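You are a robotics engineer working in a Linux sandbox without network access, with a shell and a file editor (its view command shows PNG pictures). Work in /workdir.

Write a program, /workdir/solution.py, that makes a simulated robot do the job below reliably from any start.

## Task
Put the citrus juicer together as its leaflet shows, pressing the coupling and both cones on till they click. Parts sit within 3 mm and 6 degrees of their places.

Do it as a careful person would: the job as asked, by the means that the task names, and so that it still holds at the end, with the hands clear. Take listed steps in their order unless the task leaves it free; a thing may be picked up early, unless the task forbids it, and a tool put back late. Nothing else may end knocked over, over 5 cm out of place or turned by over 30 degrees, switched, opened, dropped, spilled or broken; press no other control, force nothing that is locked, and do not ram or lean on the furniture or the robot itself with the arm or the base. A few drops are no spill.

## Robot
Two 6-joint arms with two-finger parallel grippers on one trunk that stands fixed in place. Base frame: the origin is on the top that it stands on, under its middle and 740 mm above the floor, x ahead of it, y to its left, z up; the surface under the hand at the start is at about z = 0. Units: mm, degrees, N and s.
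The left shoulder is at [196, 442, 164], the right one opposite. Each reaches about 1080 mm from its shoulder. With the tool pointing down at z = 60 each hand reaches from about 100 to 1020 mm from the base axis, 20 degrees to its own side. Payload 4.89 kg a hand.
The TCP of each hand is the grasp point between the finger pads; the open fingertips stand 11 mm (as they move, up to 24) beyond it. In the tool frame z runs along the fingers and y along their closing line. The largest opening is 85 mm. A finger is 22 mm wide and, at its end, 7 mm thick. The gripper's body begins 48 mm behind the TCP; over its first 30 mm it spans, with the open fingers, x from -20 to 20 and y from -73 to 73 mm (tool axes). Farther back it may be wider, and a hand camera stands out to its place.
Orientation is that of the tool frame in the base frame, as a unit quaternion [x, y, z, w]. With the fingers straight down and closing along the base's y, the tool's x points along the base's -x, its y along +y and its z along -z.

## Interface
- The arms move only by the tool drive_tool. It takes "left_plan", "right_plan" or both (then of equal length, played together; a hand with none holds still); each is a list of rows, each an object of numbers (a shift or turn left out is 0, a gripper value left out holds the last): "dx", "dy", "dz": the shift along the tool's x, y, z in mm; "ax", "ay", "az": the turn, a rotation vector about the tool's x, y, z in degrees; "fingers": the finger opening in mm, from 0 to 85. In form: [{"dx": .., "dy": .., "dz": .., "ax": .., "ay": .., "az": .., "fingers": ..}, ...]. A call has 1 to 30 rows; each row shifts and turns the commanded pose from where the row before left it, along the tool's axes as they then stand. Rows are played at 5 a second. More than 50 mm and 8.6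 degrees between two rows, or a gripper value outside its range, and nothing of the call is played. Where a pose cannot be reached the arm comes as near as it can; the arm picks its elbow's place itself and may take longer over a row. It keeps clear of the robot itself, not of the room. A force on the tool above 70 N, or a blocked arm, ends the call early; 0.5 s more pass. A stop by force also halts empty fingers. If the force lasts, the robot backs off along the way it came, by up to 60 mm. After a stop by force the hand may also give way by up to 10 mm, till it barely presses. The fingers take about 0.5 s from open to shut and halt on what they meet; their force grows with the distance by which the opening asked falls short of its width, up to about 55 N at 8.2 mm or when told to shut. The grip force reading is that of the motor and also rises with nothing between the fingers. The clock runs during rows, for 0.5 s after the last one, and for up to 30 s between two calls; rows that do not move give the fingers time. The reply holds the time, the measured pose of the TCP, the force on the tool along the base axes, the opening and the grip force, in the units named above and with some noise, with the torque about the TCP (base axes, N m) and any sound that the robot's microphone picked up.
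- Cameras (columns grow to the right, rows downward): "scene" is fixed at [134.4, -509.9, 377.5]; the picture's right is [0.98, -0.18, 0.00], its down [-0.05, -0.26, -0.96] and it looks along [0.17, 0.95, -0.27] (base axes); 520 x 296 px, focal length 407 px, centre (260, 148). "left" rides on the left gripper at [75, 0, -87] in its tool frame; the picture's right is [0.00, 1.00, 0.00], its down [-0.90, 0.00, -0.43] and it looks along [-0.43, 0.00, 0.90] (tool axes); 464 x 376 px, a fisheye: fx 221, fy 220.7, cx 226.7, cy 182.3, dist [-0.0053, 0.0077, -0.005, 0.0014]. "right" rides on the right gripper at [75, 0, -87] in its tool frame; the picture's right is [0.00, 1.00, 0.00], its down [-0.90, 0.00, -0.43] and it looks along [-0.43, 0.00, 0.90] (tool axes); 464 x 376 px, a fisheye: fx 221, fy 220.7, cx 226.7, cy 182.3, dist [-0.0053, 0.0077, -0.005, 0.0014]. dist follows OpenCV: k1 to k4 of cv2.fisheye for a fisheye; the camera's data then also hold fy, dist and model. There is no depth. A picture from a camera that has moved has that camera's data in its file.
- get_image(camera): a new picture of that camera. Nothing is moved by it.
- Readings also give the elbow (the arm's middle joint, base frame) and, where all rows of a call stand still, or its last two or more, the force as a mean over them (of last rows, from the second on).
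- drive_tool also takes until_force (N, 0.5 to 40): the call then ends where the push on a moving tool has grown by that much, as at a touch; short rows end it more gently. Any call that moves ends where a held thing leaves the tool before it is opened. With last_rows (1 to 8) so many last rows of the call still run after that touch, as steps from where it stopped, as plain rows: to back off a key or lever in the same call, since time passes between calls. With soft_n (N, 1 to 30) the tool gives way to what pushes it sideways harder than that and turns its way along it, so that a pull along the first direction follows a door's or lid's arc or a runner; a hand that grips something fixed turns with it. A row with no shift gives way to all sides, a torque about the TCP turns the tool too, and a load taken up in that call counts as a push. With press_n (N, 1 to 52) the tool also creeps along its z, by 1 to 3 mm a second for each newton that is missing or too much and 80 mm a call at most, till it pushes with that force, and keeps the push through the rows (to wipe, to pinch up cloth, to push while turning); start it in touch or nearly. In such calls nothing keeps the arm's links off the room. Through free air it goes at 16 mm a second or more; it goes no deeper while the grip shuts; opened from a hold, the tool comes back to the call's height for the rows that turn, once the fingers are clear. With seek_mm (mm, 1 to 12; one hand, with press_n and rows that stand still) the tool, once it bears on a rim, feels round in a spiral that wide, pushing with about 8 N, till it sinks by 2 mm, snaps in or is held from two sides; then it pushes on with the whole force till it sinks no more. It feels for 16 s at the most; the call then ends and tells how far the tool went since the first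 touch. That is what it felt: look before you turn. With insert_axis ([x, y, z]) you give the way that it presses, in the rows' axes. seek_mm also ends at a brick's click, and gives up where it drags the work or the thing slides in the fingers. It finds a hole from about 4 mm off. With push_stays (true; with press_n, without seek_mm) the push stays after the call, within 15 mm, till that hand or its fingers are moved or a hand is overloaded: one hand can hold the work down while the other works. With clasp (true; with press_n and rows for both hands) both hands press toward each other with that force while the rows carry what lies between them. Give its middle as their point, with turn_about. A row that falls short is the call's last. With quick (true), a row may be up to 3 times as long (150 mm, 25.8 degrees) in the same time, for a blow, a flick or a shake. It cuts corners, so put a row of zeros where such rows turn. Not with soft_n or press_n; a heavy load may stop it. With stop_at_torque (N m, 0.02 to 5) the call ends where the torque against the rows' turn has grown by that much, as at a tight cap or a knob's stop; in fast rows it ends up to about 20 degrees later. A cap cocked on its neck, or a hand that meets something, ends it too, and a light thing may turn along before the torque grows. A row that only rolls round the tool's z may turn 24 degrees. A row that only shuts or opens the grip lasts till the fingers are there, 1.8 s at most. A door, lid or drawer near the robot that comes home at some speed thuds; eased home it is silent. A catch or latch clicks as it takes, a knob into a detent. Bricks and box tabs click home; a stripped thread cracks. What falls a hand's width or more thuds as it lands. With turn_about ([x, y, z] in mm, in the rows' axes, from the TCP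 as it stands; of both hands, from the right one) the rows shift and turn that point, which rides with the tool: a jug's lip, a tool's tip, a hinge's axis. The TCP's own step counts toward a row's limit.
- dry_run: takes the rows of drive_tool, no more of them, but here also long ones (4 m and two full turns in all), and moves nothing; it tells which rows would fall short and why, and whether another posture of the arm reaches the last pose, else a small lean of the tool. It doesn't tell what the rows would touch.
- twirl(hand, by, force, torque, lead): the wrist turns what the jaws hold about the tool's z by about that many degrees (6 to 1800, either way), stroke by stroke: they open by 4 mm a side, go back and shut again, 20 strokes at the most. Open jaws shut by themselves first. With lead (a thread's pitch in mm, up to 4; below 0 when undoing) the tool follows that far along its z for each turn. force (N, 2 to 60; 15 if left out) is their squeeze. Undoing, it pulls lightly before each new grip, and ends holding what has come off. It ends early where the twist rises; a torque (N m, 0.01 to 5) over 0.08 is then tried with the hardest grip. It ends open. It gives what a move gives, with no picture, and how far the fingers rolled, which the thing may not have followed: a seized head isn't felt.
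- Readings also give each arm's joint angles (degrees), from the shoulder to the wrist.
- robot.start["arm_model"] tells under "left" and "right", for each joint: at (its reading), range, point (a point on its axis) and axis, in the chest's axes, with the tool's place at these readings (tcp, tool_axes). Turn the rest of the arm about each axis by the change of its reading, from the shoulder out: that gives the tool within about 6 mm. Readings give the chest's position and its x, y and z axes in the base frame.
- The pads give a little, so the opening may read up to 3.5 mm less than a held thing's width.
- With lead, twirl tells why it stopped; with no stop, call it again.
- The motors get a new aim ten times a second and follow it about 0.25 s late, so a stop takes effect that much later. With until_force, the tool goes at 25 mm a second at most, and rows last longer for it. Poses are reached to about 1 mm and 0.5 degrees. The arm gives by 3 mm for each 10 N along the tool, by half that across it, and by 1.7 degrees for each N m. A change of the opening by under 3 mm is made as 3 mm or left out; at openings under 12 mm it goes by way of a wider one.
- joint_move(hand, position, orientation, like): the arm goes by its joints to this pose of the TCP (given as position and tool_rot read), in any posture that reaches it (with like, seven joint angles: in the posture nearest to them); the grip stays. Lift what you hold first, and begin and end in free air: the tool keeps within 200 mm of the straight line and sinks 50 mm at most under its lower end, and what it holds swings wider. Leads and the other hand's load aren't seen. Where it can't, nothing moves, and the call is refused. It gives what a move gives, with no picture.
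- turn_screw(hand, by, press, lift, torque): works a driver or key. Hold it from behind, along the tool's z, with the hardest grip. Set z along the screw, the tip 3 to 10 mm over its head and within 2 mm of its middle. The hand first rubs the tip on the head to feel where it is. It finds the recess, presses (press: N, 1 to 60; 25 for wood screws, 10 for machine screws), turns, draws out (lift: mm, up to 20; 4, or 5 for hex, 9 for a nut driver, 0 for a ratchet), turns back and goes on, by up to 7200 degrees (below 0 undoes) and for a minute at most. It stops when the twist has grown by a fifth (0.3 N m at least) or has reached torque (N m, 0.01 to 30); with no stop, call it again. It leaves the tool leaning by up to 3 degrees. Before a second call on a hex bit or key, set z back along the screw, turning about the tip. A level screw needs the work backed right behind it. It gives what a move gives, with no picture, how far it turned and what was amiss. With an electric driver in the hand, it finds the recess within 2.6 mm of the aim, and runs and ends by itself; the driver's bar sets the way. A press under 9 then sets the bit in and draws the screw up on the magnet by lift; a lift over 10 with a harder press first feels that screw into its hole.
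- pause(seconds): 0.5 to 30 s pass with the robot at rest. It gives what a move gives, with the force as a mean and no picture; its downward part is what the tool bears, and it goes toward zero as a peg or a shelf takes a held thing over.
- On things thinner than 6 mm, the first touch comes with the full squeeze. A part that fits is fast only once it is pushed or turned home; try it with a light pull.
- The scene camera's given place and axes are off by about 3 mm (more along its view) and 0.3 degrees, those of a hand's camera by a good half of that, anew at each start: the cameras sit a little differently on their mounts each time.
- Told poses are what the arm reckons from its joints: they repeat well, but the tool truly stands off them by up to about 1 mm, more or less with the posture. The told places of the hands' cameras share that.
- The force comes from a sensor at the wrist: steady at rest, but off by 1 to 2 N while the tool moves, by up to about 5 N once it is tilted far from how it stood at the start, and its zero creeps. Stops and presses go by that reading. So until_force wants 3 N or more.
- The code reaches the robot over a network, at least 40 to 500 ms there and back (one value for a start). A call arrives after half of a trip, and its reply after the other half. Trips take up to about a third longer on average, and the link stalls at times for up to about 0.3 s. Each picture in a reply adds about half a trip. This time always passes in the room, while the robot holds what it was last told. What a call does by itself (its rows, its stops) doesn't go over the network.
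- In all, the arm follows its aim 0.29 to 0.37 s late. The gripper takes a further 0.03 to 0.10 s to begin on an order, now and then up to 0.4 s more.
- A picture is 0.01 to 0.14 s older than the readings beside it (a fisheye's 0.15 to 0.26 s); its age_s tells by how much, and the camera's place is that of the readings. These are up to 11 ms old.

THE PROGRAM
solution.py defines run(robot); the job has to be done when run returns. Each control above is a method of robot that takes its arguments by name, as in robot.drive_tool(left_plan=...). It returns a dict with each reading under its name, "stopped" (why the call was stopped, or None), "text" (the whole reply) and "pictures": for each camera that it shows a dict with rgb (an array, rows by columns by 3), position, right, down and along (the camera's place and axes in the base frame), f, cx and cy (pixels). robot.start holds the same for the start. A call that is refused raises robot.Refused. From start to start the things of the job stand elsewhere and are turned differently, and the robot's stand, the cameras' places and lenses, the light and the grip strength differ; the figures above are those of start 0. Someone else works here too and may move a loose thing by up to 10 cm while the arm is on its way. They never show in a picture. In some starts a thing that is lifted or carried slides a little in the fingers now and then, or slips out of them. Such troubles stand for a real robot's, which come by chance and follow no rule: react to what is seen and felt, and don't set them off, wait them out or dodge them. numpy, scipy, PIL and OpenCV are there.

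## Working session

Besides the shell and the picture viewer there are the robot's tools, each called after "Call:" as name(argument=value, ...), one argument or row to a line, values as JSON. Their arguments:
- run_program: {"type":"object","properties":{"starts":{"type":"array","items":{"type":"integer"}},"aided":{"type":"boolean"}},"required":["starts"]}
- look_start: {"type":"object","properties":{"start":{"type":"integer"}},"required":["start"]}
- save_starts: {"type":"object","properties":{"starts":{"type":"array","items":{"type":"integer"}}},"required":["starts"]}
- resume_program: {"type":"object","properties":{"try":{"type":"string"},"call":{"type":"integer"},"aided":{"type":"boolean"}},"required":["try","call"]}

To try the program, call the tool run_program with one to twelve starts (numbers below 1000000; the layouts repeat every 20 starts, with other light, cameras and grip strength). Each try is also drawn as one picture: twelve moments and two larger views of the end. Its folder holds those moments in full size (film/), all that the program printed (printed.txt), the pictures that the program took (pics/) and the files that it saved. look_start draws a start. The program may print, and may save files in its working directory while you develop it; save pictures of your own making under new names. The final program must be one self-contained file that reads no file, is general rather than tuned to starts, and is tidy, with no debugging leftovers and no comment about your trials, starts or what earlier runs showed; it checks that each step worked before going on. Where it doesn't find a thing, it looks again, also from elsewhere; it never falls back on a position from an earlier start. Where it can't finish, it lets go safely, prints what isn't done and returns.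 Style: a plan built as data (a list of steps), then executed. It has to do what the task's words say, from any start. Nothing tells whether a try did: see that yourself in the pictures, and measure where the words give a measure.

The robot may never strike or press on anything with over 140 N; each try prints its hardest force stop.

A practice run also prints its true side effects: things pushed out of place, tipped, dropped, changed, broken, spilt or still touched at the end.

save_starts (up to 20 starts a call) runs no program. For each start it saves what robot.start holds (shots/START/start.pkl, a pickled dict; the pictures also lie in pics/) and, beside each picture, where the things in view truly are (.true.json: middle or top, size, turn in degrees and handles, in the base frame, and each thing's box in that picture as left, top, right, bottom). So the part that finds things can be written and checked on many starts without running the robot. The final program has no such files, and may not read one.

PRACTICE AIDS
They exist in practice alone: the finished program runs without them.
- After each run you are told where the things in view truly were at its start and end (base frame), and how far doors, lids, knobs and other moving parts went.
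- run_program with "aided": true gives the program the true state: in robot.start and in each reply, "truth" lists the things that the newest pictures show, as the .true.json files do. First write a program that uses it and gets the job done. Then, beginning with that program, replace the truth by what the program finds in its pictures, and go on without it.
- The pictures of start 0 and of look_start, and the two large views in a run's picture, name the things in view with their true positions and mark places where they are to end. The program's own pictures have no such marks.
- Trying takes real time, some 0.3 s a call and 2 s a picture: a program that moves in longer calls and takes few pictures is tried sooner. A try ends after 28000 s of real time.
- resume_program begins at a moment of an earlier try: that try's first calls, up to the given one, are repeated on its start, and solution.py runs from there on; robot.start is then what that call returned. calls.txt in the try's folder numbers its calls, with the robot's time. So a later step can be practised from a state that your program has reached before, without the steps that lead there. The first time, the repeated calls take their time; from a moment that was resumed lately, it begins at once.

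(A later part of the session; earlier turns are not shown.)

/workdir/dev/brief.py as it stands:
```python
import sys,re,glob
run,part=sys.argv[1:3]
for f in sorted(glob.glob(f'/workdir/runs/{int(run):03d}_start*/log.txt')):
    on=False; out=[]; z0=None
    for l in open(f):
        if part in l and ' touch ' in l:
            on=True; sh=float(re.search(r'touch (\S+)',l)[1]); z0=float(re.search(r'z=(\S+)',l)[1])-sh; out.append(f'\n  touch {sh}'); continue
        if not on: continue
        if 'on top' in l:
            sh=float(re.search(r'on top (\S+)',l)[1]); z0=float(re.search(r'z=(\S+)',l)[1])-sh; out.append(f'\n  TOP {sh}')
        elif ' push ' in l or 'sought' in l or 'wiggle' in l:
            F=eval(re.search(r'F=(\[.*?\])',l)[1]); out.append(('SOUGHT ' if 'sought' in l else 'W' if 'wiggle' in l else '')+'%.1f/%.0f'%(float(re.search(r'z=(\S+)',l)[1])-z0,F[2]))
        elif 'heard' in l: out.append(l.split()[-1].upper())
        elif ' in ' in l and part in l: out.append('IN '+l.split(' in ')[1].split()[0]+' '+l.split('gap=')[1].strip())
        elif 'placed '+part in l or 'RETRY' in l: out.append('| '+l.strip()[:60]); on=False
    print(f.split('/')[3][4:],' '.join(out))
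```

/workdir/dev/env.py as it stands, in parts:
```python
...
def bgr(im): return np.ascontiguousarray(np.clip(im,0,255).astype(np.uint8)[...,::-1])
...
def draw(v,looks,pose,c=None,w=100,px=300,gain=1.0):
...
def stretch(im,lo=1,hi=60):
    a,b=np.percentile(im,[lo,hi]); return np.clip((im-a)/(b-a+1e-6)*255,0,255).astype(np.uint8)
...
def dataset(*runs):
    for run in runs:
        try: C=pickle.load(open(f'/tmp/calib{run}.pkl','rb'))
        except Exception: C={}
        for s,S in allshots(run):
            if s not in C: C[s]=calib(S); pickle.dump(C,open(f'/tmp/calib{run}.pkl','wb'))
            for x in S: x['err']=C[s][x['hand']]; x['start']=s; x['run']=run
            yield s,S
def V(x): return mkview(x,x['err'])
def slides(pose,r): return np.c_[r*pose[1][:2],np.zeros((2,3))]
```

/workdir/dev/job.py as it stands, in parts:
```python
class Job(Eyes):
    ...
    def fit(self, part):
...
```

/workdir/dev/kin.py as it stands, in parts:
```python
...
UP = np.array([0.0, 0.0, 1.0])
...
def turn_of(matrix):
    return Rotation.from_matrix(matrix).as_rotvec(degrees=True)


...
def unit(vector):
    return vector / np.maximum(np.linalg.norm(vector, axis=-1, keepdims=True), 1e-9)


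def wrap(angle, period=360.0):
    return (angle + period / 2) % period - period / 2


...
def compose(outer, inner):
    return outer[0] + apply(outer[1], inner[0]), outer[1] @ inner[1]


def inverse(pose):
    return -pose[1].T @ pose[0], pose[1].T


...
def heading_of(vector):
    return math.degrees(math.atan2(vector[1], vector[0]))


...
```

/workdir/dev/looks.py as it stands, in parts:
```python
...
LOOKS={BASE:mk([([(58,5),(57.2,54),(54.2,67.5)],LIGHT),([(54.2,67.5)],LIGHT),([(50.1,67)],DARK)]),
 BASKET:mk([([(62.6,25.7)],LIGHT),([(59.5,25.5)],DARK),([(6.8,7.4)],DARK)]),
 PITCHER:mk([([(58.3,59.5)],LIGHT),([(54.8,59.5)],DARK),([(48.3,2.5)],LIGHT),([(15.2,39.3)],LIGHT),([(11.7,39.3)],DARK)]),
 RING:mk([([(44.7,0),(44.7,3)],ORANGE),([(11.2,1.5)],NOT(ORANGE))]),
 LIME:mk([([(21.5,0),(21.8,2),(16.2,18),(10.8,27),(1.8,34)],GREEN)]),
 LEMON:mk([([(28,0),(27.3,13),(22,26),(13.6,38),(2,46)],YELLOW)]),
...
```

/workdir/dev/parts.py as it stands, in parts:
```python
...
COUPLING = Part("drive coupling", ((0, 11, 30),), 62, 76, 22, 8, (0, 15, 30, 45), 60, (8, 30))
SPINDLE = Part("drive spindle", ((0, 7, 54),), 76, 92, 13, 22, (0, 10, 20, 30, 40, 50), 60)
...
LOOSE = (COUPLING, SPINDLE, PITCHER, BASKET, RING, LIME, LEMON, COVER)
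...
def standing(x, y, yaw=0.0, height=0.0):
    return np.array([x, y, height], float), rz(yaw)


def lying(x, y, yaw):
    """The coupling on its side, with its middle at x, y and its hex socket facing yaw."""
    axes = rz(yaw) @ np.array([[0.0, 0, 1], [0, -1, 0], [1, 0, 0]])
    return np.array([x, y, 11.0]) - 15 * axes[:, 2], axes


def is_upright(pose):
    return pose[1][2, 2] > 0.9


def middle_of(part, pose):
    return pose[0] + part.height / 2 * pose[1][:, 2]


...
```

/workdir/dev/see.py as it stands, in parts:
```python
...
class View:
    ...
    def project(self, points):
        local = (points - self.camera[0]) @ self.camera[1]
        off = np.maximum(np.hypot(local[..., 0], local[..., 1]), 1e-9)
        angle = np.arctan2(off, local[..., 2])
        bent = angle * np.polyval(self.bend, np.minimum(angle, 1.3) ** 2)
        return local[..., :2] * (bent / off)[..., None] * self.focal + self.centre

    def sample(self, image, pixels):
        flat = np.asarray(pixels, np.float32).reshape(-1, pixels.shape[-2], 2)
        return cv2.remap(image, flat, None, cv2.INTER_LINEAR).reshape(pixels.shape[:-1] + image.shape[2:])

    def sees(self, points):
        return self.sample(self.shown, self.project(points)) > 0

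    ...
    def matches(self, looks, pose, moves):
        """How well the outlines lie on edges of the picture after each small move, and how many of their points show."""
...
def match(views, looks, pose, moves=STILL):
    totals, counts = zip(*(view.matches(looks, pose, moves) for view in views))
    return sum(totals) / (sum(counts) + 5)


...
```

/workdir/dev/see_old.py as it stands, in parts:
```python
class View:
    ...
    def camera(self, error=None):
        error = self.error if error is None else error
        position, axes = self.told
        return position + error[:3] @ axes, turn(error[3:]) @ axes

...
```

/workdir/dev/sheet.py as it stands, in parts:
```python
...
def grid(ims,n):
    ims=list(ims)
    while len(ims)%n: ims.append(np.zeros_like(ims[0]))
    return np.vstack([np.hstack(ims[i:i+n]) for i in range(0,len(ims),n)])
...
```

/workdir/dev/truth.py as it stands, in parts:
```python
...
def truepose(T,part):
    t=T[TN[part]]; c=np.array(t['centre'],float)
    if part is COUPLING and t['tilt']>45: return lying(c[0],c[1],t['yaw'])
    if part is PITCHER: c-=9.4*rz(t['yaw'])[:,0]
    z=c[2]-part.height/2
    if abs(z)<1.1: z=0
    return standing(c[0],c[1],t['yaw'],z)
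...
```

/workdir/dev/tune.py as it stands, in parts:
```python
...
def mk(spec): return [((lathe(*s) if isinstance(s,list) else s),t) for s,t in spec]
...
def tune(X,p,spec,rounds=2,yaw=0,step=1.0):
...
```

```bash
cd /workdir && cat > /tmp/t5.py <<'EOF'
exec(open('/workdir/dev/tune.py').read()); exec(open('/workdir/dev/looks.py').read())
p=COUPLING; rng=np.random.default_rng(0)
for s,S in dataset(9,10,11,21):
    X=[x for x in S if x['tag']=='survey']; T={}
    for x in X: T.update(x['truth'])
    t=truepose(T,p); m=middle_of(p,t); ty=heading_of(t[1][:,2]); W=[V(x) for x in X]
    W=sorted([v for v in W if v.sees(m[None])[0]],key=lambda v:np.linalg.norm(v.camera[0]-m))[:3]
    c=m[:2]+rng.uniform(-4,4,2); t0=time.time()
    R=[]
    for g in [lying(*c,a) for a in (0,60,120)]+[standing(*c)]:
        sp=slides(g,7)
        if not is_upright(g): sp=np.vstack([sp,[0,0,0,*(35*g[1][2])]])
        R.append(fit(W,LOOKS[p],g,sp,15*UP))
    q,sc=max(R[:3],key=lambda r:r[1])
    print(s,'d%.1f yaw %.0f sc%.2f up %.2f'%(np.linalg.norm(middle_of(p,q)-m),wrap(heading_of(q[1][:,2])-ty,180),sc,R[3][1]),end=' | ')
print(time.time()-t0)
EOF
python3 /tmp/t5.py
cat > /tmp/t6.py <<'EOF'
exec(open('/workdir/dev/tune.py').read()); exec(open('/workdir/dev/looks.py').read())
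p=COUPLING; ims=[]; OUT=[]
D=[x for s,S in dataset(20,21) for x in S]
for x in D:
    if 'drive coupling' not in x['seen'] or x['held'] or x['tag']!='locate' or 'drive coupling' in x['fitted']: continue
    t=truepose(x['truth'],p); m=middle_of(p,t); cam=x['pic']['position']
    if is_upright(t): continue
    f=unit(cam-m)@t[1][:,2]; d=np.linalg.norm(cam-m)
    if abs(f)<0.5 or d>300: continue
    v=V(x); q,sc=fit([v],LOOKS[p],t,np.vstack([slides(t,4),[0,0,0,*(10*t[1][2])]]),15*UP)
    if sc<0.55: continue
    g=np.arange(-14,14,0.14); z=30 if f>0 else 0
    P=np.stack([-g[:,None]+0*g,g+0*g[:,None],np.full((200,200),z)],-1)
    im=v.sample(v.rgb,v.project(q[0]+P@q[1].T))
    ims.append(lab(bgr(stretch(im,1,55)),'%d %s f%.2f d%.0f'%(x['start'],'HEX' if f>0 else 'rnd',abs(f),d)))
print(len(ims)); cv2.imwrite('/workdir/v/a.png',grid(ims[:45],9))
EOF
python3 /tmp/t6.py
```

```text
0 d0.7 yaw -2 sc0.76 up 0.52 | 5 d1.6 yaw -0 sc0.80 up 0.43 | 9 d1.3 yaw -1 sc0.79 up 0.51 | 1 d1.1 yaw -1 sc0.73 up 0.50 | 10 d2.8 yaw 0 sc0.69 up 0.46 | 11 d1.6 yaw 0 sc0.72 up 0.37 | 2 d1.5 yaw -1 sc0.76 up 0.46 | 3 d3.5 yaw 1 sc0.74 up 0.39 | 4 d2.8 yaw 1 sc0.78 up 0.41 | 6 d1.1 yaw -1 sc0.67 up 0.47 | 7 d2.5 yaw 2 sc0.75 up 0.51 | 8 d1.0 yaw 1 sc0.75 up 0.60 | 12 d1.1 yaw -1 sc0.70 up 0.38 | 13 d2.9 yaw -0 sc0.77 up 0.43 | 14 d0.5 yaw 2 sc0.77 up 0.50 | 15 d1.3 yaw -1 sc0.70 up 0.50 | 16 d1.5 yaw 2 sc0.79 up 0.55 | 17 d1.0 yaw -0 sc0.76 up 0.46 | 18 d3.1 yaw -0 sc0.75 up 0.45 | 19 d1.9 yaw -1 sc0.75 up 0.56 | 20 d3.9 yaw -0 sc0.77 up 0.50 | 22 d0.6 yaw -0 sc0.76 up 0.48 | 23 d1.9 yaw -1 sc0.66 up 0.36 | 24 d2.7 yaw 0 sc0.78 up 0.40 | 25 d1.5 yaw -0 sc0.79 up 0.45 | 26 d0.5 yaw 0 sc0.75 up 0.43 | 27 d2.6 yaw 2 sc0.74 up 0.46 | 28 d1.3 yaw 1 sc0.73 up 0.57 | 29 d0.4 yaw 1 sc0.78 up 0.51 | 31 d1.1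 yaw -0 sc0.70 up 0.37 | 32 d1.5 yaw -0 sc0.77 up 0.39 | 37 d0.8 yaw 0 sc0.73 up 0.42 | 0.07440185546875
6
```

View /workdir/v/a.png

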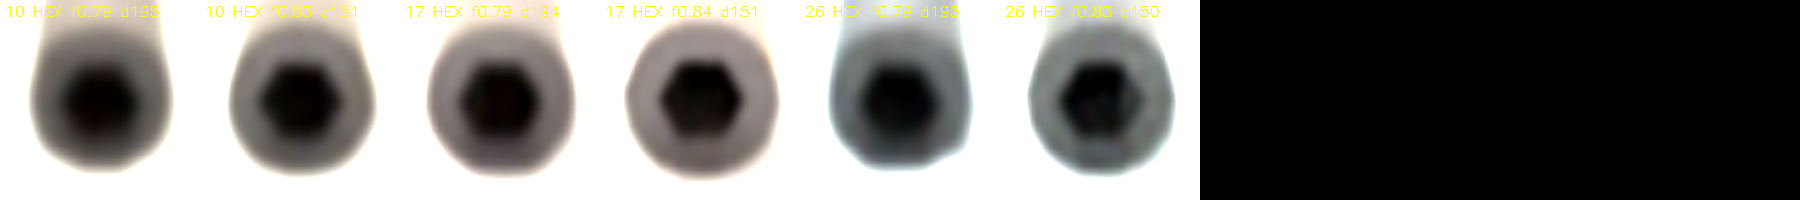

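```bash
cd /workdir && cat > /tmp/t7.py <<'EOF'
exec(open('/workdir/dev/tune.py').read()); exec(open('/workdir/dev/looks.py').read())
LOOKS[SPINDLE]=mk([([(6.5,0),(6.5,40)],None)])
D=[x for s,S in dataset(20,21) for x in S]
ims=[]
for p in LOOSE:
    X=[x for x in D if x['held'] and x['held'][0]==p.name and x['tag'] in('lifted','over seat') and x['state'][x['hand']+'_finger_gap']>3]
    out=[]
    for k,x in enumerate(X):
        v=V(x); g=x['held'][1]; e=compose(v.tool,inverse(g))
        a=g[1].T; sp=[[*(4*a[0]),0,0,0],[*(4*a[2]),0,0,0],[0,0,0,*(12*a[1])]]; piv=g[0]+14*a[2]
        t0=time.time(); q,sc=fit([v],LOOKS[p],e,sp,piv); dt=time.time()-t0
        s0=match([v],LOOKS[p],e)[0]; n=v.matches(LOOKS[p],q,STILL)[1]
        d=v.tool[1].T@(middle_of(p,q)-middle_of(p,e)); r=v.tool[1].T@turn_of(q[1]@e[1].T)
        out.append('%d: %.1f %.1f %.0f s%.2f/%.2f n%d'%(x['start'],d[0],d[2],r[1],sc,s0,n))
        if k%max(1,len(X)//6)==0 and sum(1 for i in ims if i[0] is p)<6: ims.append((p,lab(draw(v,LOOKS[p],q,middle_of(p,e),max(70,2.3*p.radius),220),str(x['start']))))
    print(p.name,'%.2fs'%dt,' | '.join(out))
cv2.imwrite('/workdir/v/a.png',grid([i[1] for i in ims],8))
EOF
python3 /tmp/t7.py; grep -h -A1 "dropped\|  search" runs/02[01]*/log.txt | grep -v "^--" | grep "dropped\|search" | cut -c1-120 | uniq | head -40
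```

```text
drive coupling 0.02s 0: -0.3 -1.5 -4 s0.64/0.24 n17 | 1: 0.1 0.1 1 s0.66/0.64 n21 | 1: -0.3 0.8 2 s0.68/0.64 n24 | 10: -3.5 5.0 -5 s0.66/0.69 n23 | 10: -3.0 4.6 -5 s0.56/0.57 n25 | 17: -0.5 -1.7 8 s0.74/0.31 n23 | 17: -4.3 4.8 -5 s0.63/0.44 n23 | 17: -3.8 4.6 -5 s0.49/0.46 n23 | 3: 0.7 -1.2 -1 s0.71/0.67 n19 | 5: 0.2 -1.0 1 s0.66/0.61 n19 | 20: 1.4 -1.7 1 s0.65/0.58 n18 | 20: -0.3 -0.8 0 s0.65/0.46 n18 | 20: -1.7 0.9 -5 s0.48/0.44 n6 | 22: -1.5 -0.7 1 s0.68/0.21 n19 | 23: 0.2 0.0 0 s0.67/0.64 n21 | 23: -0.6 2.9 5 s0.66/0.61 n20 | 24: -0.4 -0.3 2 s0.66/0.48 n18 | 24: -1.4 0.6 -0 s0.67/0.46 n19 | 25: 0.2 -0.6 -1 s0.69/0.67 n19 | 25: -0.4 1.0 3 s0.68/0.66 n21 | 25: -0.8 1.3 2 s0.71/0.68 n20 | 26: -2.9 4.1 -5 s0.63/0.62 n23 | 26: -2.6 4.4 -5 s0.65/0.59 n21 | 27: 0.4 -0.0 3 s0.67/0.66 n19 | 27: -0.7 0.7 -0 s0.57/0.56 n19 | 28: -0.6 -0.6 3 s0.67/0.50 n19 | 28: -2.4 2.7 -2 s0.68/0.55 n24 | 28: -1.8 2.6 -3 s0.65/0.61 n21 | 28: -1.9 3.0 6 s0.66/0.53 n22 | 29: 0.1 -1.2 -9 s0.65/0.50 n12 | 29: 0.2 0.1 -1 s0.66/0.64 n20 | 29: -1.4 5.2 5 s0.66/0.51 n23 | 31: 0.9 -0.2 1 s0.68/0.56 n17 | 32: -0.6 0.1 3 s0.67/0.43 n20 | 32: -2.1 1.4 -5 s0.51/0.37 n8 | 37: -0.5 -0.4 5 s0.76/0.52 n22 | 37: -1.4 2.6 1 s0.62/0.60 n24 | 37: -1.6 3.1 1 s0.66/0.63 n22
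drive spindle 0.01s 1: 1.3 -3.7 -5 s0.18/-0.04 n11 | 1: -3.5 -0.5 14 s0.11/0.04 n14 | 10: -2.7 0.0 1 s0.30/0.00 n13 | 10: -4.8 -2.5 12 s0.26/0.07 n13 | 20: -4.1 6.1 -2 s0.28/0.07 n19 | 20: -4.1 6.0 -3 s0.29/0.03 n16 | 24: -4.2 -0.3 -15 s0.06/-0.02 n12 | 24: -6.3 5.0 -2 s0.18/0.08 n14 | 25: -4.0 -2.1 10 s0.28/0.08 n11 | 25: -4.1 -3.2 5 s0.33/0.04 n12 | 26: -4.5 4.0 -1 s0.19/0.01 n15 | 26: -3.7 3.7 0 s0.16/0.04 n14 | 27: -2.0 1.7 -2 s0.11/0.02 n13 | 28: -2.1 -1.8 1 s0.10/0.01 n12 | 28: -4.9 1.4 5 s0.14/0.04 n14 | 29: -2.4 -2.1 1 s0.26/-0.06 n13 | 29: -4.5 -4.8 9 s0.22/0.09 n12 | 32: -3.1 2.2 -1 s0.18/-0.00 n15 | 32: -4.0 2.7 -1 s0.15/0.06 n16
juice pitcher 0.10s 1: -0.3 -1.2 -1 s0.43/0.33 n221 | 1: -0.0 -0.6 -1 s0.32/0.28 n221 | 10: 0.2 -1.6 -1 s0.35/0.29 n220 | 10: -0.5 -1.1 0 s0.30/0.18 n219 | 20: 0.4 -1.5 -0 s0.31/0.25 n219 | 20: 0.4 -1.8 -0 s0.22/0.19 n219 | 24: 0.4 -1.5 -0 s0.40/0.33 n219 | 24: -0.1 -1.5 0 s0.28/0.20 n218 | 25: -0.2 -1.2 -1 s0.38/0.34 n220 | 25: -0.3 -1.3 -2 s0.35/0.25 n220 | 26: 0.4 -0.7 -0 s0.32/0.31 n220 | 26: 0.1 -1.4 1 s0.25/0.21 n220 | 28: -0.6 -1.4 -0 s0.33/0.20 n219 | 28: -0.8 -0.8 0 s0.27/0.10 n219 | 29: 0.8 0.7 -10 s0.04/0.02 n216 | 29: 3.1 4.9 -1 s0.09/-0.03 n219 | 32: 0.1 -1.1 -1 s0.36/0.29 n223 | 32: 0.2 -1.3 1 s0.29/0.25 n222
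pulp basket 0.09s 1: -0.1 -0.2 -1 s0.65/0.62 n126 | 1: -0.2 -0.9 -2 s0.50/0.42 n126 | 10: 0.8 -0.7 -1 s0.67/0.35 n127 | 10: 0.8 -0.6 -0 s0.62/0.36 n127 | 20: -0.2 -1.1 -1 s0.66/0.63 n126 | 20: -0.8 -1.9 -2 s0.58/0.52 n125 | 24: 0.8 -1.5 -1 s0.61/0.36 n128 | 24: 0.8 -2.1 -1 s0.41/0.14 n128 | 25: 0.0 -0.6 -1 s0.71/0.68 n126 | 25: -0.6 -2.0 -3 s0.53/0.48 n126 | 26: 0.9 -1.2 -1 s0.65/0.17 n128 | 26: 0.2 -2.7 -4 s0.49/0.13 n127 | 28: 0.8 -1.3 -1 s0.55/0.24 n126 | 28: 1.0 -1.7 -1 s0.39/0.08 n127 | 29: 0.3 -1.2 -1 s0.65/0.52 n128 | 29: 0.0 -1.9 -2 s0.56/0.43 n128 | 32: 0.0 -1.7 -2 s0.65/0.50 n128 | 32: -0.0 -2.4 -1 s0.53/0.37 n128
pulp control ring 0.06s 1: -0.0 -1.1 -0 s0.87/0.82 n86 | 1: -0.5 -0.6 0 s0.86/0.79 n84 | 10: -0.1 -1.9 0 s0.89/0.74 n84 | 10: -0.5 -1.4 -0 s0.87/0.69 n85 | 20: 1.5 -1.3 -0 s0.88/0.76 n85 | 20: 1.2 -1.3 1 s0.84/0.73 n84 | 24: 0.1 -1.0 0 s0.88/0.84 n84 | 24: -0.1 -0.9 1 s0.87/0.83 n84 | 25: 0.0 -1.0 0 s0.85/0.81 n102 | 25: 0.0 -1.4 0 s0.88/0.80 n84 | 25: 0.5 -1.8 -0 s0.85/0.79 n86 | 26: -0.2 -0.8 -1 s0.86/0.77 n84 | 26: -0.7 -1.6 -0 s0.86/0.61 n84 | 28: 0.6 -1.2 1 s0.86/0.83 n86 | 28: -0.5 -0.8 0 s0.85/0.81 n87 | 29: 1.1 -0.9 -0 s0.83/0.72 n87 | 29: 0.7 -0.9 -0 s0.84/0.81 n86 | 32: 0.8 -0.5 -0 s0.89/0.82 n85 | 32: 0.6 -0.8 0 s0.86/0.82 n87
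lime cone 0.02s 1: 0.1 0.2 -3 s0.76/0.75 n32 | 1: -0.8 1.4 -4 s0.73/0.68 n32 | 10: -0.9 0.7 2 s0.74/0.74 n32 | 10: -0.8 -0.3 -1 s0.55/0.37 n31 | 20: -1.7 2.2 2 s0.72/0.69 n33 | 20: -1.7 1.6 -1 s0.68/0.64 n32 | 24: 2.7 -0.6 -10 s0.77/0.64 n31 | 24: -0.5 1.4 -1 s0.71/0.67 n32 | 26: -0.4 0.7 -4 s0.76/0.70 n32 | 26: 2.0 -1.3 -9 s0.70/0.64 n31 | 26: -0.1 1.5 -4 s0.75/0.71 n32 | 26: -1.8 3.5 -1 s0.71/0.60 n33 | 28: 1.8 -1.5 -8 s0.75/0.72 n31 | 28: 1.1 -0.1 -9 s0.67/0.59 n32 | 29: 0.1 0.2 1 s0.73/0.72 n37 | 29: -0.6 0.7 -2 s0.66/0.65 n36 | 32: -1.7 1.7 -0 s0.76/0.68 n31 | 32: -0.9 1.1 -4 s0.69/0.66 n31
lemon cone 0.03s 1: 0.8 -1.1 -3 s0.69/0.65 n50 | 1: 1.3 -1.4 -6 s0.72/0.67 n48 | 10: -0.5 0.8 -3 s0.82/0.75 n50 | 10: -0.8 1.2 -3 s0.73/0.68 n52 | 20: -0.4 -1.1 -1 s0.70/0.55 n51 | 20: 1.4 -2.1 -9 s0.64/0.45 n49 | 24: 1.5 -1.5 -7 s0.82/0.73 n49 | 24: -0.9 0.2 -1 s0.76/0.69 n50 | 26: -1.0 0.4 1 s0.78/0.72 n54 | 26: 0.7 -0.4 -3 s0.74/0.73 n52 | 28: -1.3 2.2 -0 s0.79/0.74 n54 | 28: -3.4 3.5 3 s0.68/0.63 n58 | 29: -0.0 -0.1 -1 s0.75/0.74 n52 | 29: 0.1 0.9 -4 s0.69/0.61 n52 | 32: -1.8 2.6 4 s0.75/0.73 n56 | 32: 0.0 0.5 -4 s0.72/0.68 n54
dust cover 0.05s 1: 0.3 -2.0 -1 s0.61/0.53 n94 | 1: 0.2 -2.4 -1 s0.40/0.35 n95 | 10: -0.7 -1.6 -2 s0.45/0.22 n82 | 10: -4.4 6.7 3 s0.54/0.21 n89 | 20: -2.5 2.6 3 s0.51/0.27 n94 | 20: -2.9 3.3 4 s0.45/0.15 n86 | 24: -2.7 6.1 5 s0.55/0.45 n96 | 24: -2.4 6.1 4 s0.36/0.18 n95 | 26: 0.8 -2.0 -1 s0.67/0.61 n86 | 26: -1.8 6.5 5 s0.47/0.23 n95 | 28: -2.4 6.1 5 s0.54/0.46 n93 | 28: -2.3 6.0 4 s0.43/0.13 n94 | 29: -1.5 6.1 4 s0.53/0.26 n96 | 29: -4.0 -0.1 -12 s0.32/0.11 n86 | 32: -1.5 5.8 4 s0.63/0.50 n90 | 32: -2.2 6.0 5 s0.50/0.23 n94
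   search drive spindle [209.0, 456.0, 31.0] -65.0 0 True
   search drive coupling [282.0, -113.0, 11.0] -121.0 90 True
   search drive coupling [281.0, -113.0, 11.0] -121.0 90 True
   search drive coupling [280.0, -112.0, 11.0] -121.0 90 True
   search drive spindle [283.0, 419.0, 31.0] -90.0 0 True
223 r pulp control ring  dropped      z=140.9 F=[-0.4, 0.1, 0.0] gap=0.0 
   search pulp control ring [230.0, 346.0, 12.0] 138.0 0 True
294 l pulp control ring  dropped      z=202.5 F=[0.2, -0.2, -0.5] gap=0.0 
   search pulp control ring [371.0, 540.0, 121.0] -5.0 0 True
   search pulp basket [380.0, -57.0, 13.0] -74.0 0 True
   search lime cone [323.0, -210.0, 17.0] 0.0 0 True
80 r drive spindle      dropped      z=187.4 F=[0.1, 0.1, 0.0] gap=0.0 
   search drive spindle [277.0, 291.0, 7.0] 129.0 90 True
   search drive coupling [200.0, 240.0, 11.0] 30.0 91 True
   search lime cone [439.0, -178.0, 17.0] -132.0 0 True
398 l dust cover         dropped      z=183.3 F=[0.2, -0.3, 0.3] gap=0.0 
   search dust cover [413.0, 922.0, 32.0] -159.0 0 True
   search dust cover [367.0, 955.0, 32.0] -160.0 0 True
54 r drive coupling     dropped      z=133.8 F=[-0.3, 0.3, 0.1] gap=0.0 
   search drive coupling [209.0, 178.0, 11.0] -91.0 90 True
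   search drive coupling [223.0, 230.0, 11.0] -86.0 90 True
   search drive coupling [222.0, 229.0, 11.0] -87.0 90 True
   search drive coupling [222.0, 230.0, 11.0] -87.0 90 True
```

View /workdir/v/a.png

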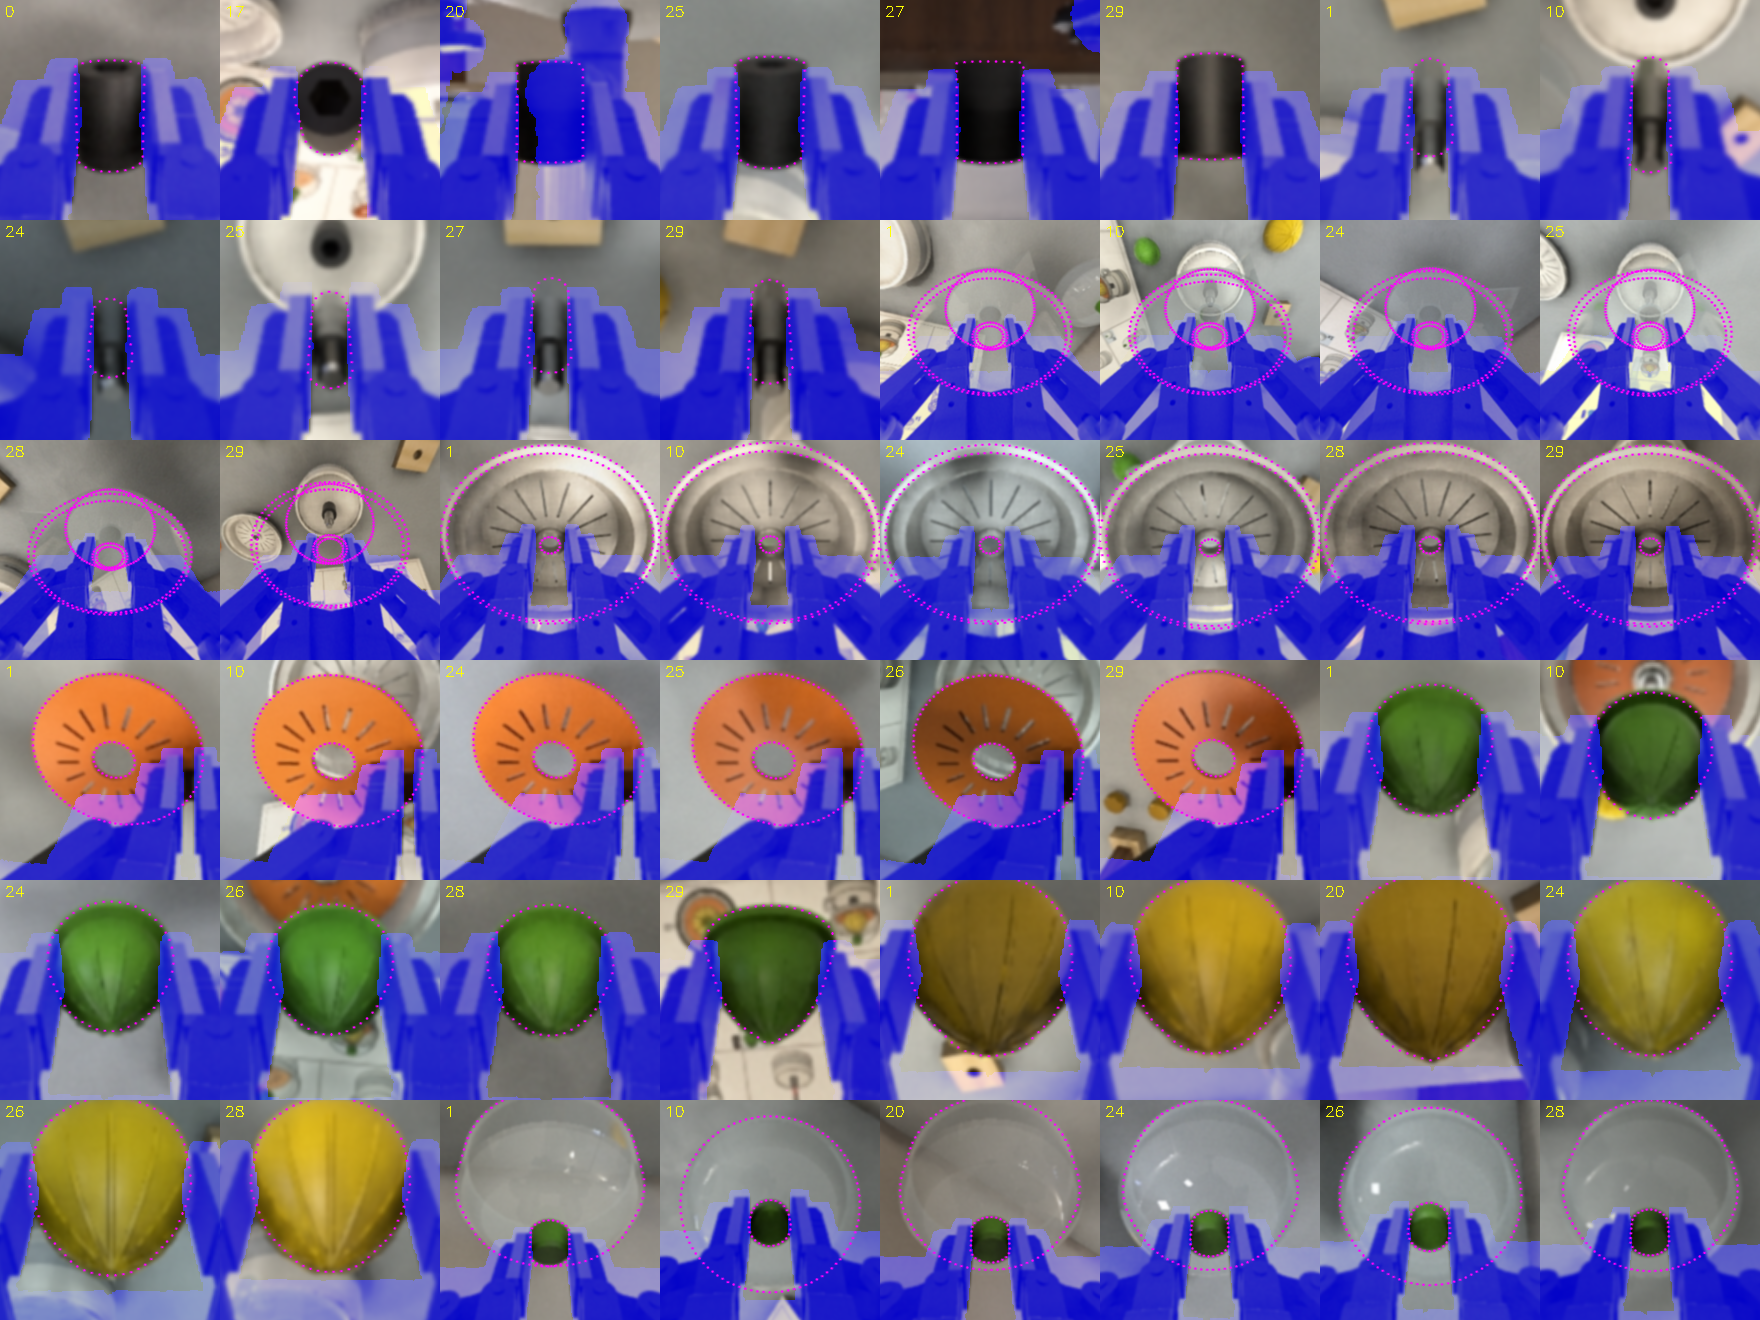

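```bash
cd /workdir && grep -h "SLID" runs/0{1,2}*/log.txt | cut -c1-170 | grep -v " in \|left  " | head -30; cat > /tmp/t8.py <<'EOF'
exec(open('/workdir/dev/tune.py').read()); exec(open('/workdir/dev/looks.py').read())
S=[S for s,S in dataset(21) if s==27][0]
ims=[]
for x in S[-6:]:
    v=V(x); c=np.array(x['truth']['drive spindle']['centre']); print(x['tag'],x['hand'],c,'drive spindle' in x['seen'],np.linalg.norm(c-v.camera[0]),x['truth']['drive spindle'])
    if 'drive spindle' in x['seen']: ims.append(lab(draw(v,[],None,c,120,400),x['tag']))
cv2.imwrite('/workdir/v/a.png',grid(ims,4))
EOF
python3 /tmp/t8.py
```

```text
31 l drive coupling     lifted       z=136.5 F=[0.2, -0.1, -0.3] gap=22.0 inhand [-28.7   0.7 106.2] yaw 0 tilt 90 SLID
37 l drive coupling     over rest    z=136.2 F=[-0.1, -0.2, 0.1] gap=22.0 inhand [-28.9  -0.7 105.8] yaw 0 tilt 90 SLID
24 l drive coupling     lifted       z=135.6 F=[-1.1, -0.3, 0.5] gap=22.0 inhand [-77.    0.4  77.9] yaw 0 tilt 91 SLID
19 r drive coupling     lifted       z=136.2 F=[-2.4, 0.4, 0.2] gap=22.1 inhand [68.6 -0.3 86.1] yaw 0 tilt 91 SLID
33 l drive coupling     lifted       z=136.2 F=[-1.0, 0.4, 0.2] gap=30.0 inhand [-70.7   0.2  83.5] yaw 0 tilt 91 SLID
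36 l drive coupling     over rest    z=136.9 F=[-1.0, 0.8, 0.6] gap=30.0 inhand [-70.7   0.5  84.3] yaw 0 tilt 90 SLID
63 r drive coupling     lifted       z=136.0 F=[-0.7, 0.0, 0.6] gap=22.0 inhand [66.2  0.6 87.2] yaw 0 tilt 90 SLID
37 l drive coupling     lifted       z=134.5 F=[-0.8, -0.4, -0.3] gap=21.6 inhand [  1.5   0.7 110.3] yaw 0 tilt 91 SLID
43 l drive coupling     over rest    z=134.5 F=[-0.4, 0.3, 0.2] gap=21.6 inhand [  0.9  -0.4 110.3] yaw 0 tilt 91 SLID
29 l drive coupling     lifted       z=136.8 F=[-0.5, 0.3, -0.4] gap=22.1 inhand [-28.2  -0.4 106.3] yaw 0 tilt 91 SLID
34 l drive coupling     over rest    z=136.5 F=[-0.2, 0.2, 0.0] gap=21.4 inhand [-27.8  -0.5 106.1] yaw 0 tilt 92 SLID
47 r drive coupling     over rest    z=134.1 F=[-0.4, -0.1, 0.4] gap=21.6 inhand [-1.6  1.1  0.3] yaw 0 tilt 90 SLID
223 r pulp control ring  lifted       z=140.9 F=[-0.4, 0.1, 0.0] gap=0.0 inhand [ -2.6   0.  110. ] yaw -0 tilt 0 SLID
210 l juice pitcher      lifted       z=147.6 F=[0.2, -0.1, 0.4] gap=27.3 inhand [ -0.6   0.6 103.3] yaw 5 tilt 0 SLID
215 l juice pitcher      over seat    z=195.6 F=[0.1, 0.4, 0.1] gap=27.3 inhand [256.7 226.5 153.2] yaw 144 tilt 0 SLID
398 l dust cover         lifted       z=183.3 F=[0.2, -0.3, 0.3] gap=0.0 inhand [  1.7  -3.1 108.1] yaw -3 tilt 0 SLID
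lifted right [347. 231. 140.] True 133.24109898972225 {'name': 'drive spindle', 'centre': [347.0, 231.0, 140.0], 'size': [13.0, 13.0, 54.0], 'yaw': -84.0, 'tilt': 0, 'foot_top_z': [113.0, 167.0]}
dropped right [277. 291.   7.] True 314.54794316951444 {'name': 'drive spindle', 'centre': [277.0, 291.0, 7.0], 'size': [13.0, 13.0, 54.0], 'yaw': 129.0, 'tilt': 90, 'foot_top_z': [0.0, 13.0]}
search left [277. 291.   7.] True 671.6420614428864 {'name': 'drive spindle', 'centre': [277.0, 291.0, 7.0], 'size': [13.0, 13.0, 54.0], 'yaw': 129.0, 'tilt': 90, 'foot_top_z': [0.0, 13.0]}
search right [277. 291.   7.] True 367.57889811052615 {'name': 'drive spindle', 'centre': [277.0, 291.0, 7.0], 'size': [13.0, 13.0, 54.0], 'yaw': 129.0, 'tilt': 90, 'foot_top_z': [0.0, 13.0]}
trouble left [277. 291.   7.] True 671.6420614428864 {'name': 'drive spindle', 'centre': [277.0, 291.0, 7.0], 'size': [13.0, 13.0, 54.0], 'yaw': 129.0, 'tilt': 90, 'foot_top_z': [0.0, 13.0]}
trouble right [277. 291.   7.] True 367.57889811052615 {'name': 'drive spindle', 'centre': [277.0, 291.0, 7.0], 'size': [13.0, 13.0, 54.0], 'yaw': 129.0, 'tilt': 90, 'foot_top_z': [0.0, 13.0]}grep: runs/01*/log.txt: No such file or directory
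```

View /workdir/v/a.png

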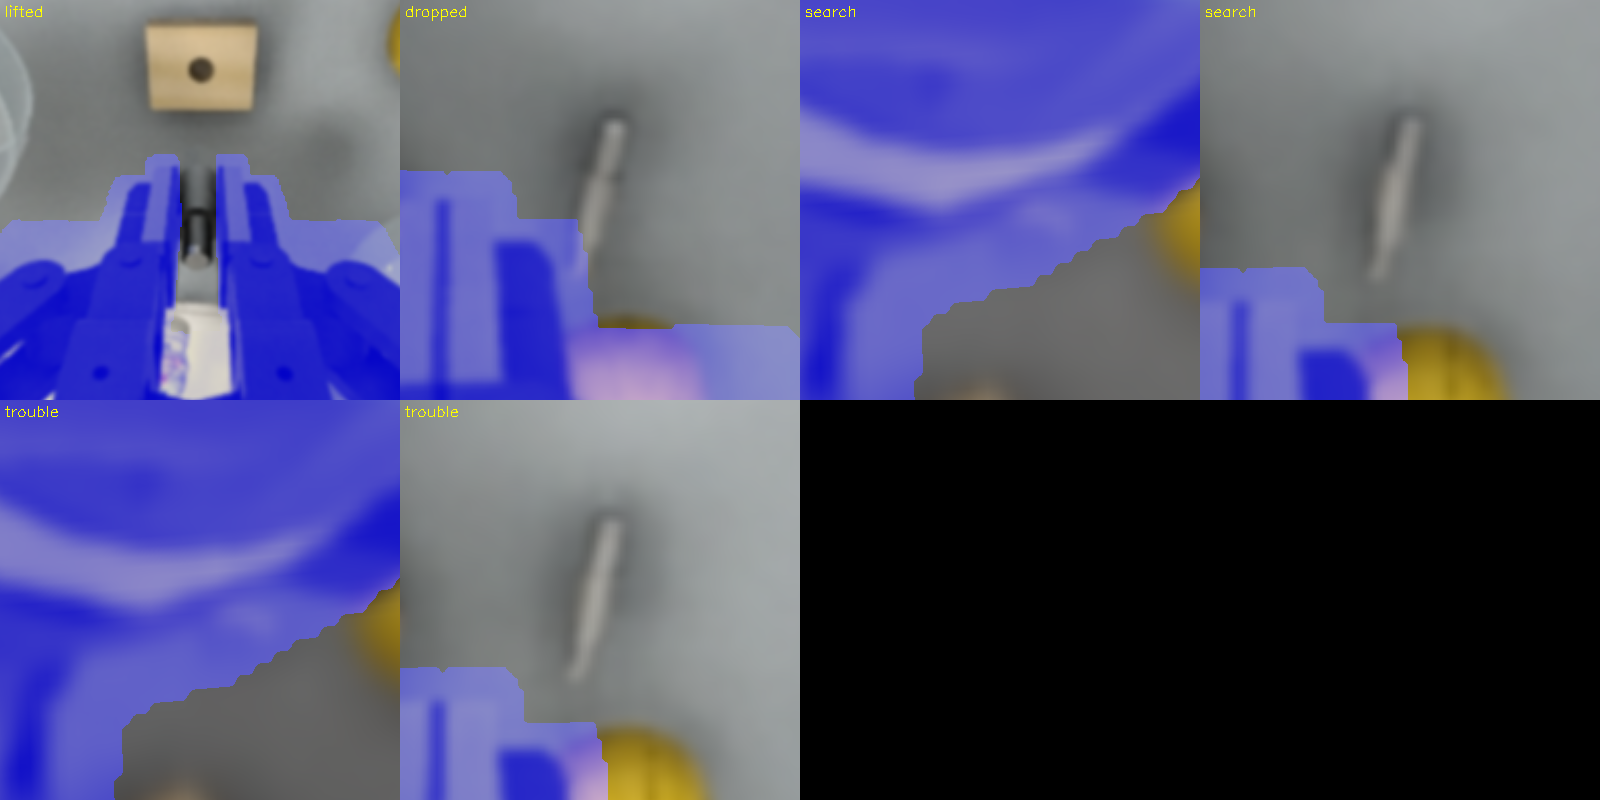

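```bash
cd /workdir && for p in "drive coupling" "drive spindle"; do echo "== $p"; python3 dev/brief.py 21 "$p" | cut -c1-420;  python3 dev/brief.py 20 "$p" | cut -c1-420; done
```

```text
== drive coupling
start20 
  touch 9.0 9.1/5 8.6/8 8.2/11 SOUGHT 4.9/2 4.9/6 4.8/14 4.7/6 4.6/14 4.4/18 3.9/22 IN 3.9 22.1 inhand [-0.2  0.6 -0.1] yaw -19 tilt 3 SLID 
  TOP 5.5 5.5/3 5.4/8 5.3/11 5.2/16 5.2/19 5.1/22 2.4/21 SNAP 0.7/20 | placed drive coupling [0. 0. 0.] yaw 21 0
start22 
start23 
  touch 9.1 9.1/-1 8.8/7 7.5/5 6.8/8 5.9/12 5.9/3 5.8/7 5.7/11 5.1/16 4.3/19 3.3/22 IN 2.6 22.0 inhand [-0.4  0.5  0.4] yaw -1 tilt 1 
  TOP 2.4 2.3/3 2.1/8 2.0/12 1.9/15 1.9/20 1.8/24 1.8/29 1.8/32 1.7/38 1.7/41 1.6/46 1.6/50 1.5/52 | RETRY the drive coupling didn't click
start24 
  touch 8.6 8.6/2 8.4/10 6.8/8 5.8/11 5.8/7 5.7/11 5.3/16 4.6/21 4.2/27 IN 3.5 22.1 inhand [ 0.   0.  -0.5] yaw 0 tilt 0 
  TOP 3.8 3.7/3 3.7/8 3.7/11 3.7/16 3.7/19 3.6/24 3.6/27 3.4/31 SNAP 0.5/26 | placed drive coupling [0. 1. 0.] yaw 0 0
start25 
  touch 9.8 9.8/0 9.8/2 9.7/4 8.5/4 8.1/6 6.6/6 6.6/7 6.1/9 6.1/1 6.1/3 5.8/6 5.8/8 5.6/10 5.1/12 5.0/13 4.6/14 4.4/16 4.0/19 2.6/19 SNAP 0.5/17 IN -0.2 22.0 inhand [-0.5 -0.2  1.1] yaw 0 tilt 1 | placed drive coupling [0. 0. 0.] yaw 0 1
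start26 
  touch 7.4 8.6/2 8.4/6 7.8/8 6.6/7 5.7/10 5.7/0 5.7/3 5.5/9 5.2/12 4.6/14 4.1/17 3.4/19 1.7/17 SNAP 0.2/18 IN 0.2 21.9 inhand [ 0.6  0.1 -0. ] yaw -0 tilt 1 | placed drive coupling [0. 0. 1.] yaw 0 1
start27 
  touch 8.4 8.5/2 7.8/8 6.9/9 6.0/12 6.0/2 5.9/11 5.5/15 4.9/18 4.1/21 2.2/20 SNAP 0.7/20 IN 0.5 22.0 inhand [ 0.6 -0.2  0.4] yaw -0 tilt 0 | placed drive coupling [0. 0. 0.] yaw 0 0
start28 
  touch 9.3 9.3/4 8.4/7 8.0/8 7.2/11 5.7/10 5.3/13 5.2/5 5.2/7 5.2/12 5.1/15 4.2/17 3.8/20 3.3/23 IN 3.4 22.0 inhand [-0.1 -0.7 -0.1] yaw 0 tilt 1 
  TOP 4.3 4.3/3 4.2/8 4.2/10 4.1/15 4.1/17 4.1/22 4.0/24 SNAP 0.7/20 | placed drive coupling [0. 0. 0.] yaw 0 0
start29 
  touch 10.5 10.8/4 10.1/8 9.7/10 SOUGHT 6.5/1 6.5/4 6.4/12 6.3/4 6.2/12 6.0/15 5.6/20 5.2/23 IN 5.1 22.1 inhand [ 0.2 -0.2  1. ] yaw 25 tilt 5 SLID 
  TOP 5.5 5.4/3 5.4/9 5.3/11 5.3/16 5.2/19 5.0/22 4.8/26 4.4/30 SNAP 0.5/22 | placed drive coupling [0. 0. 0.] yaw 24 0
start31 
start32 
  touch 7.7 8.1/2 8.1/9 7.6/11 5.8/10 5.3/14 5.3/2 5.3/9 5.0/13 4.9/16 4.2/20 3.2/23 IN 3.2 22.1 inhand [-0.2  0.1 -0.5] yaw 0 tilt 1 
  TOP 4.3 4.3/3 4.2/8 4.2/11 4.2/16 4.1/18 4.1/23 4.0/25 2.2/26 SNAP 0.1/24 | placed drive coupling [0. 0. 0.] yaw 0 0
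start37 
  touch 9.4 9.7/2 9.4/5 9.4/7 8.9/8 7.4/8 6.9/11 6.9/4 6.9/6 7.1/7 7.0/11 4.9/9 4.8/12 4.7/13 4.5/16 4.2/17 3.8/19 3.6/20 IN 3.6 22.0 inhand [-1.2  0.3  0.1] yaw -22 tilt 2 
  TOP 3.8 3.8/3 3.7/6 3.7/7 3.6/10 3.6/12 3.3/15 3.1/17 3.0/18 3.0/20 2.9/23 2.9/25 2.9/28 2.9/29 2.8/33 2.8/34 2.8/37 2.7/38 2.7/42 2.7/43 2.6/46 2.6/49 2.5/52 | RETRY the drive coupling didn't click
start0 
start1 
  touch 8.4 SOUGHT 5.4/-1 IN 3.9 22.0 inhand [-1.1 -0.6  0.1] yaw -0 tilt 1 
  TOP 4.4 SNAP | placed drive coupling [1. 0. 0.] yaw 2 0
start10 
  touch 7.0 SOUGHT 3.1/8 IN 2.7 22.1 inhand [ 0.   0.1 -0.5] yaw 0 tilt 4 SLID 
  TOP 4.1 SNAP | placed drive coupling [-3. -1.  0.] yaw 3 0
start17 
  touch 10.0 SOUGHT 6.3/10 IN 5.8 22.0 inhand [-0.8  0.2  0.8] yaw -0 tilt 1 
  TOP 5.3
start3 
start5 
== drive spindle
start20 
  touch 12.9 13.3/2 10.8/-1 9.1/0 7.9/0 5.8/-0 4.4/-0 3.4/-0 1.2/-0 0.4/0 0.4/4 0.4/6 0.4/10 IN 0.4 12.7 inhand [ 0.7 -0.7  0.3] yaw 1 tilt 0 | placed drive spindle [0. 0. 0.] yaw 1 0
start22 
start23 
start24 
  touch 0.1 IN 0.1 12.7 inhand [-0.5  0.2  0.1] yaw 1 tilt 0 | placed drive spindle [0. 0. 0.] yaw 1 0
start25 
  touch -0.2 IN -0.2 12.8 inhand [-0.4 -0.2 -0.3] yaw -1 tilt 0 | placed drive spindle [0. 0. 0.] yaw 1 1
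start26 
  touch 0.3 IN 0.3 12.8 inhand [ 0.2  0.1 -0.7] yaw -1 tilt 0 | placed drive spindle [1. 1. 1.] yaw 0 1
start27 
start28 
  touch -0.2 IN -0.2 12.8 inhand [-0.2 -0.2 -0.2] yaw 0 tilt 1 | placed drive spindle [0. 0. 0.] yaw 0 0
start29 
  touch 12.2 12.5/2 10.4/1 8.1/1 7.7/2 5.3/1 4.3/0 2.8/1 1.5/1 -0.3/3 -0.3/7 -0.3/9 -0.4/15 IN -0.4 12.8 inhand [-0.1 -0.1 -0.4] yaw -0 tilt 0 | placed drive spindle [ 0. -1.  0.] yaw 0 0
start31 
start32 
  touch 0.2 IN 0.2 12.8 inhand [0.4 0.  0.2] yaw 1 tilt 0 | placed drive spindle [0. 1. 0.] yaw 1 0
start37 
start0 
start1 
  touch -0.3 IN -0.3 12.7 inhand [ 0.2 -0.  -0.3] yaw -0 tilt 0 | placed drive spindle [0. 0. 0.] yaw 0 0
start10 
  touch 0.2 IN 0.2 12.9 inhand [ 0.3 -0.1  0.2] yaw 0 tilt 0 | placed drive spindle [0. 0. 0.] yaw 0 0
start17 
start3 
start5 
```

```bash
cd /workdir && for p in "juice pitcher" "pulp basket" "pulp control ring" "lime cone" "lemon cone" "dust cover"; do echo "== $p"; python3 dev/brief.py 21 "$p" | grep -v "^start.. $" | tr '\n' ' ' | sed 's/start/\nstart/g' | sed 's/gap=//; s/inhand//; s/placed [a-z ]*//' | cut -c1-330; done
```

```text
== juice pitcher
  touch 30.3 30.3/4 30.3/6 30.3/11 SOUGHT 0.2/1 0.2/3 0.2/9 IN 0.2 29.9  [0.2 0.1 0.2] yaw 0 tilt 0 | [0.6 0.  0. ] yaw 0 0   touch 0.1 IN 0.1 29.9 inhand [ 0.4 -0.6  0.1] yaw 0 tilt 0 | placed juice pitcher [0.5 0.6 0. ] yaw 0 0   touch 0.3 IN 0.3 30.0 inhand [-0.  -0.3  0.3] yaw -0 tilt 0 | placed juice pitcher [ 0.6 -0.2  0. 
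== pulp basket
  touch 0.8 IN 0.8 22.1  [-1.   0.6  0.8] yaw -0 tilt 0 | [0. 1. 0.] yaw 0 0   touch 10.5 10.4/2 10.2/6 10.3/8 10.2/10 SOUGHT 0.8/1 0.8/3 0.8/7 0.8/9 IN 0.8 22.1 inhand [0.6 0.3 0.8] yaw -0 tilt 0 | placed pulp basket [-2. -1.  0.] yaw 0 0   touch 1.4 IN 1.4 22.0 inhand [0.1 0.6 1.4] yaw 0 tilt 0 | placed pulp basket [0. 0. 0.] 
== pulp control ring
  touch 0.1 IN 0.1 6.0  [ 0.3  0.7 -0.5] yaw 0 tilt 0 | [1.  0.  0.5] yaw 0 0   touch 4.3 3.7/1 3.6/6 2.9/7 1.8/9 0.0/9 -0.1/12 IN -0.2 6.0 inhand [ 0.4  0.1 -1.8] yaw -0 tilt 2 SLID | placed pulp control ring [-1.   1.   0.5] yaw 1 0   touch 6.1 6.1/4 6.1/9 SOUGHT 8.2/2 8.0/6 7.9/8 7.9/13 IN 8.0 0.0 inhand [ 2.  -6.   8.2] yaw 
== lime cone
  touch 2.6 2.4/4 2.3/8 2.2/10 2.1/5 2.0/8 2.0/10 1.8/16 1.5/19 1.5/22 IN 2.1 35.9  [-0.5  0.1  1.1] yaw 1 tilt 0    TOP -0.2 -0.2/2 -0.5/7 -0.7/10 -0.9/12 -1.1/17 -1.2/20 -1.3/23 -1.5/27 -1.6/30 -1.9/33 SNAP -3.0/35 | [1. 0. 0.] yaw 0 0   touch 1.8 1.7/3 1.5/8 1.4/11 1.6/5 1.5/8 1.3/13 1.2/15 1.1/18 1.0/23 IN 1.6 35.9 inhand [ 
== lemon cone
  touch 1.1 1.0/3 0.8/9 0.7/11 0.7/17 0.6/20 0.5/22 IN 1.1 54.1  [0.  0.3 0.1] yaw 0 tilt 0    TOP 0.0 0.0/2 -0.4/7 -0.6/10 -0.8/13 -1.1/18 -1.3/20 -1.5/23 -1.7/28 -1.7/30 SNAP -2.8/30 | [0. 0. 0.] yaw 0 0   touch 1.4 1.3/3 1.2/6 1.1/8 1.0/12 0.9/14 0.9/16 0.9/20 IN 1.4 54.1 inhand [ 0.  -0.3  0.4] yaw -0 tilt 1    TOP 1.2 1.0/2
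== dust cover
  touch 7.0 6.7/2 6.6/6 5.7/7 5.4/10 SOUGHT 1.0/5 0.8/10 IN 0.8 21.6  [-1.1  1.3 -0. ] yaw -0 tilt 0 | [-3. -2.  1.] yaw 1 0   touch 1.4 IN 1.4 22.1 inhand [0.3 0.3 0.4] yaw 0 tilt 0 | placed dust cover [1. 0. 1.] yaw 0 0   touch 0.9 IN 0.9 21.9 inhand [ 0.6  0.5 -0. ] yaw 1 tilt 0 | placed dust cover [-1. -1.  1.] yaw 1 0   tou
```

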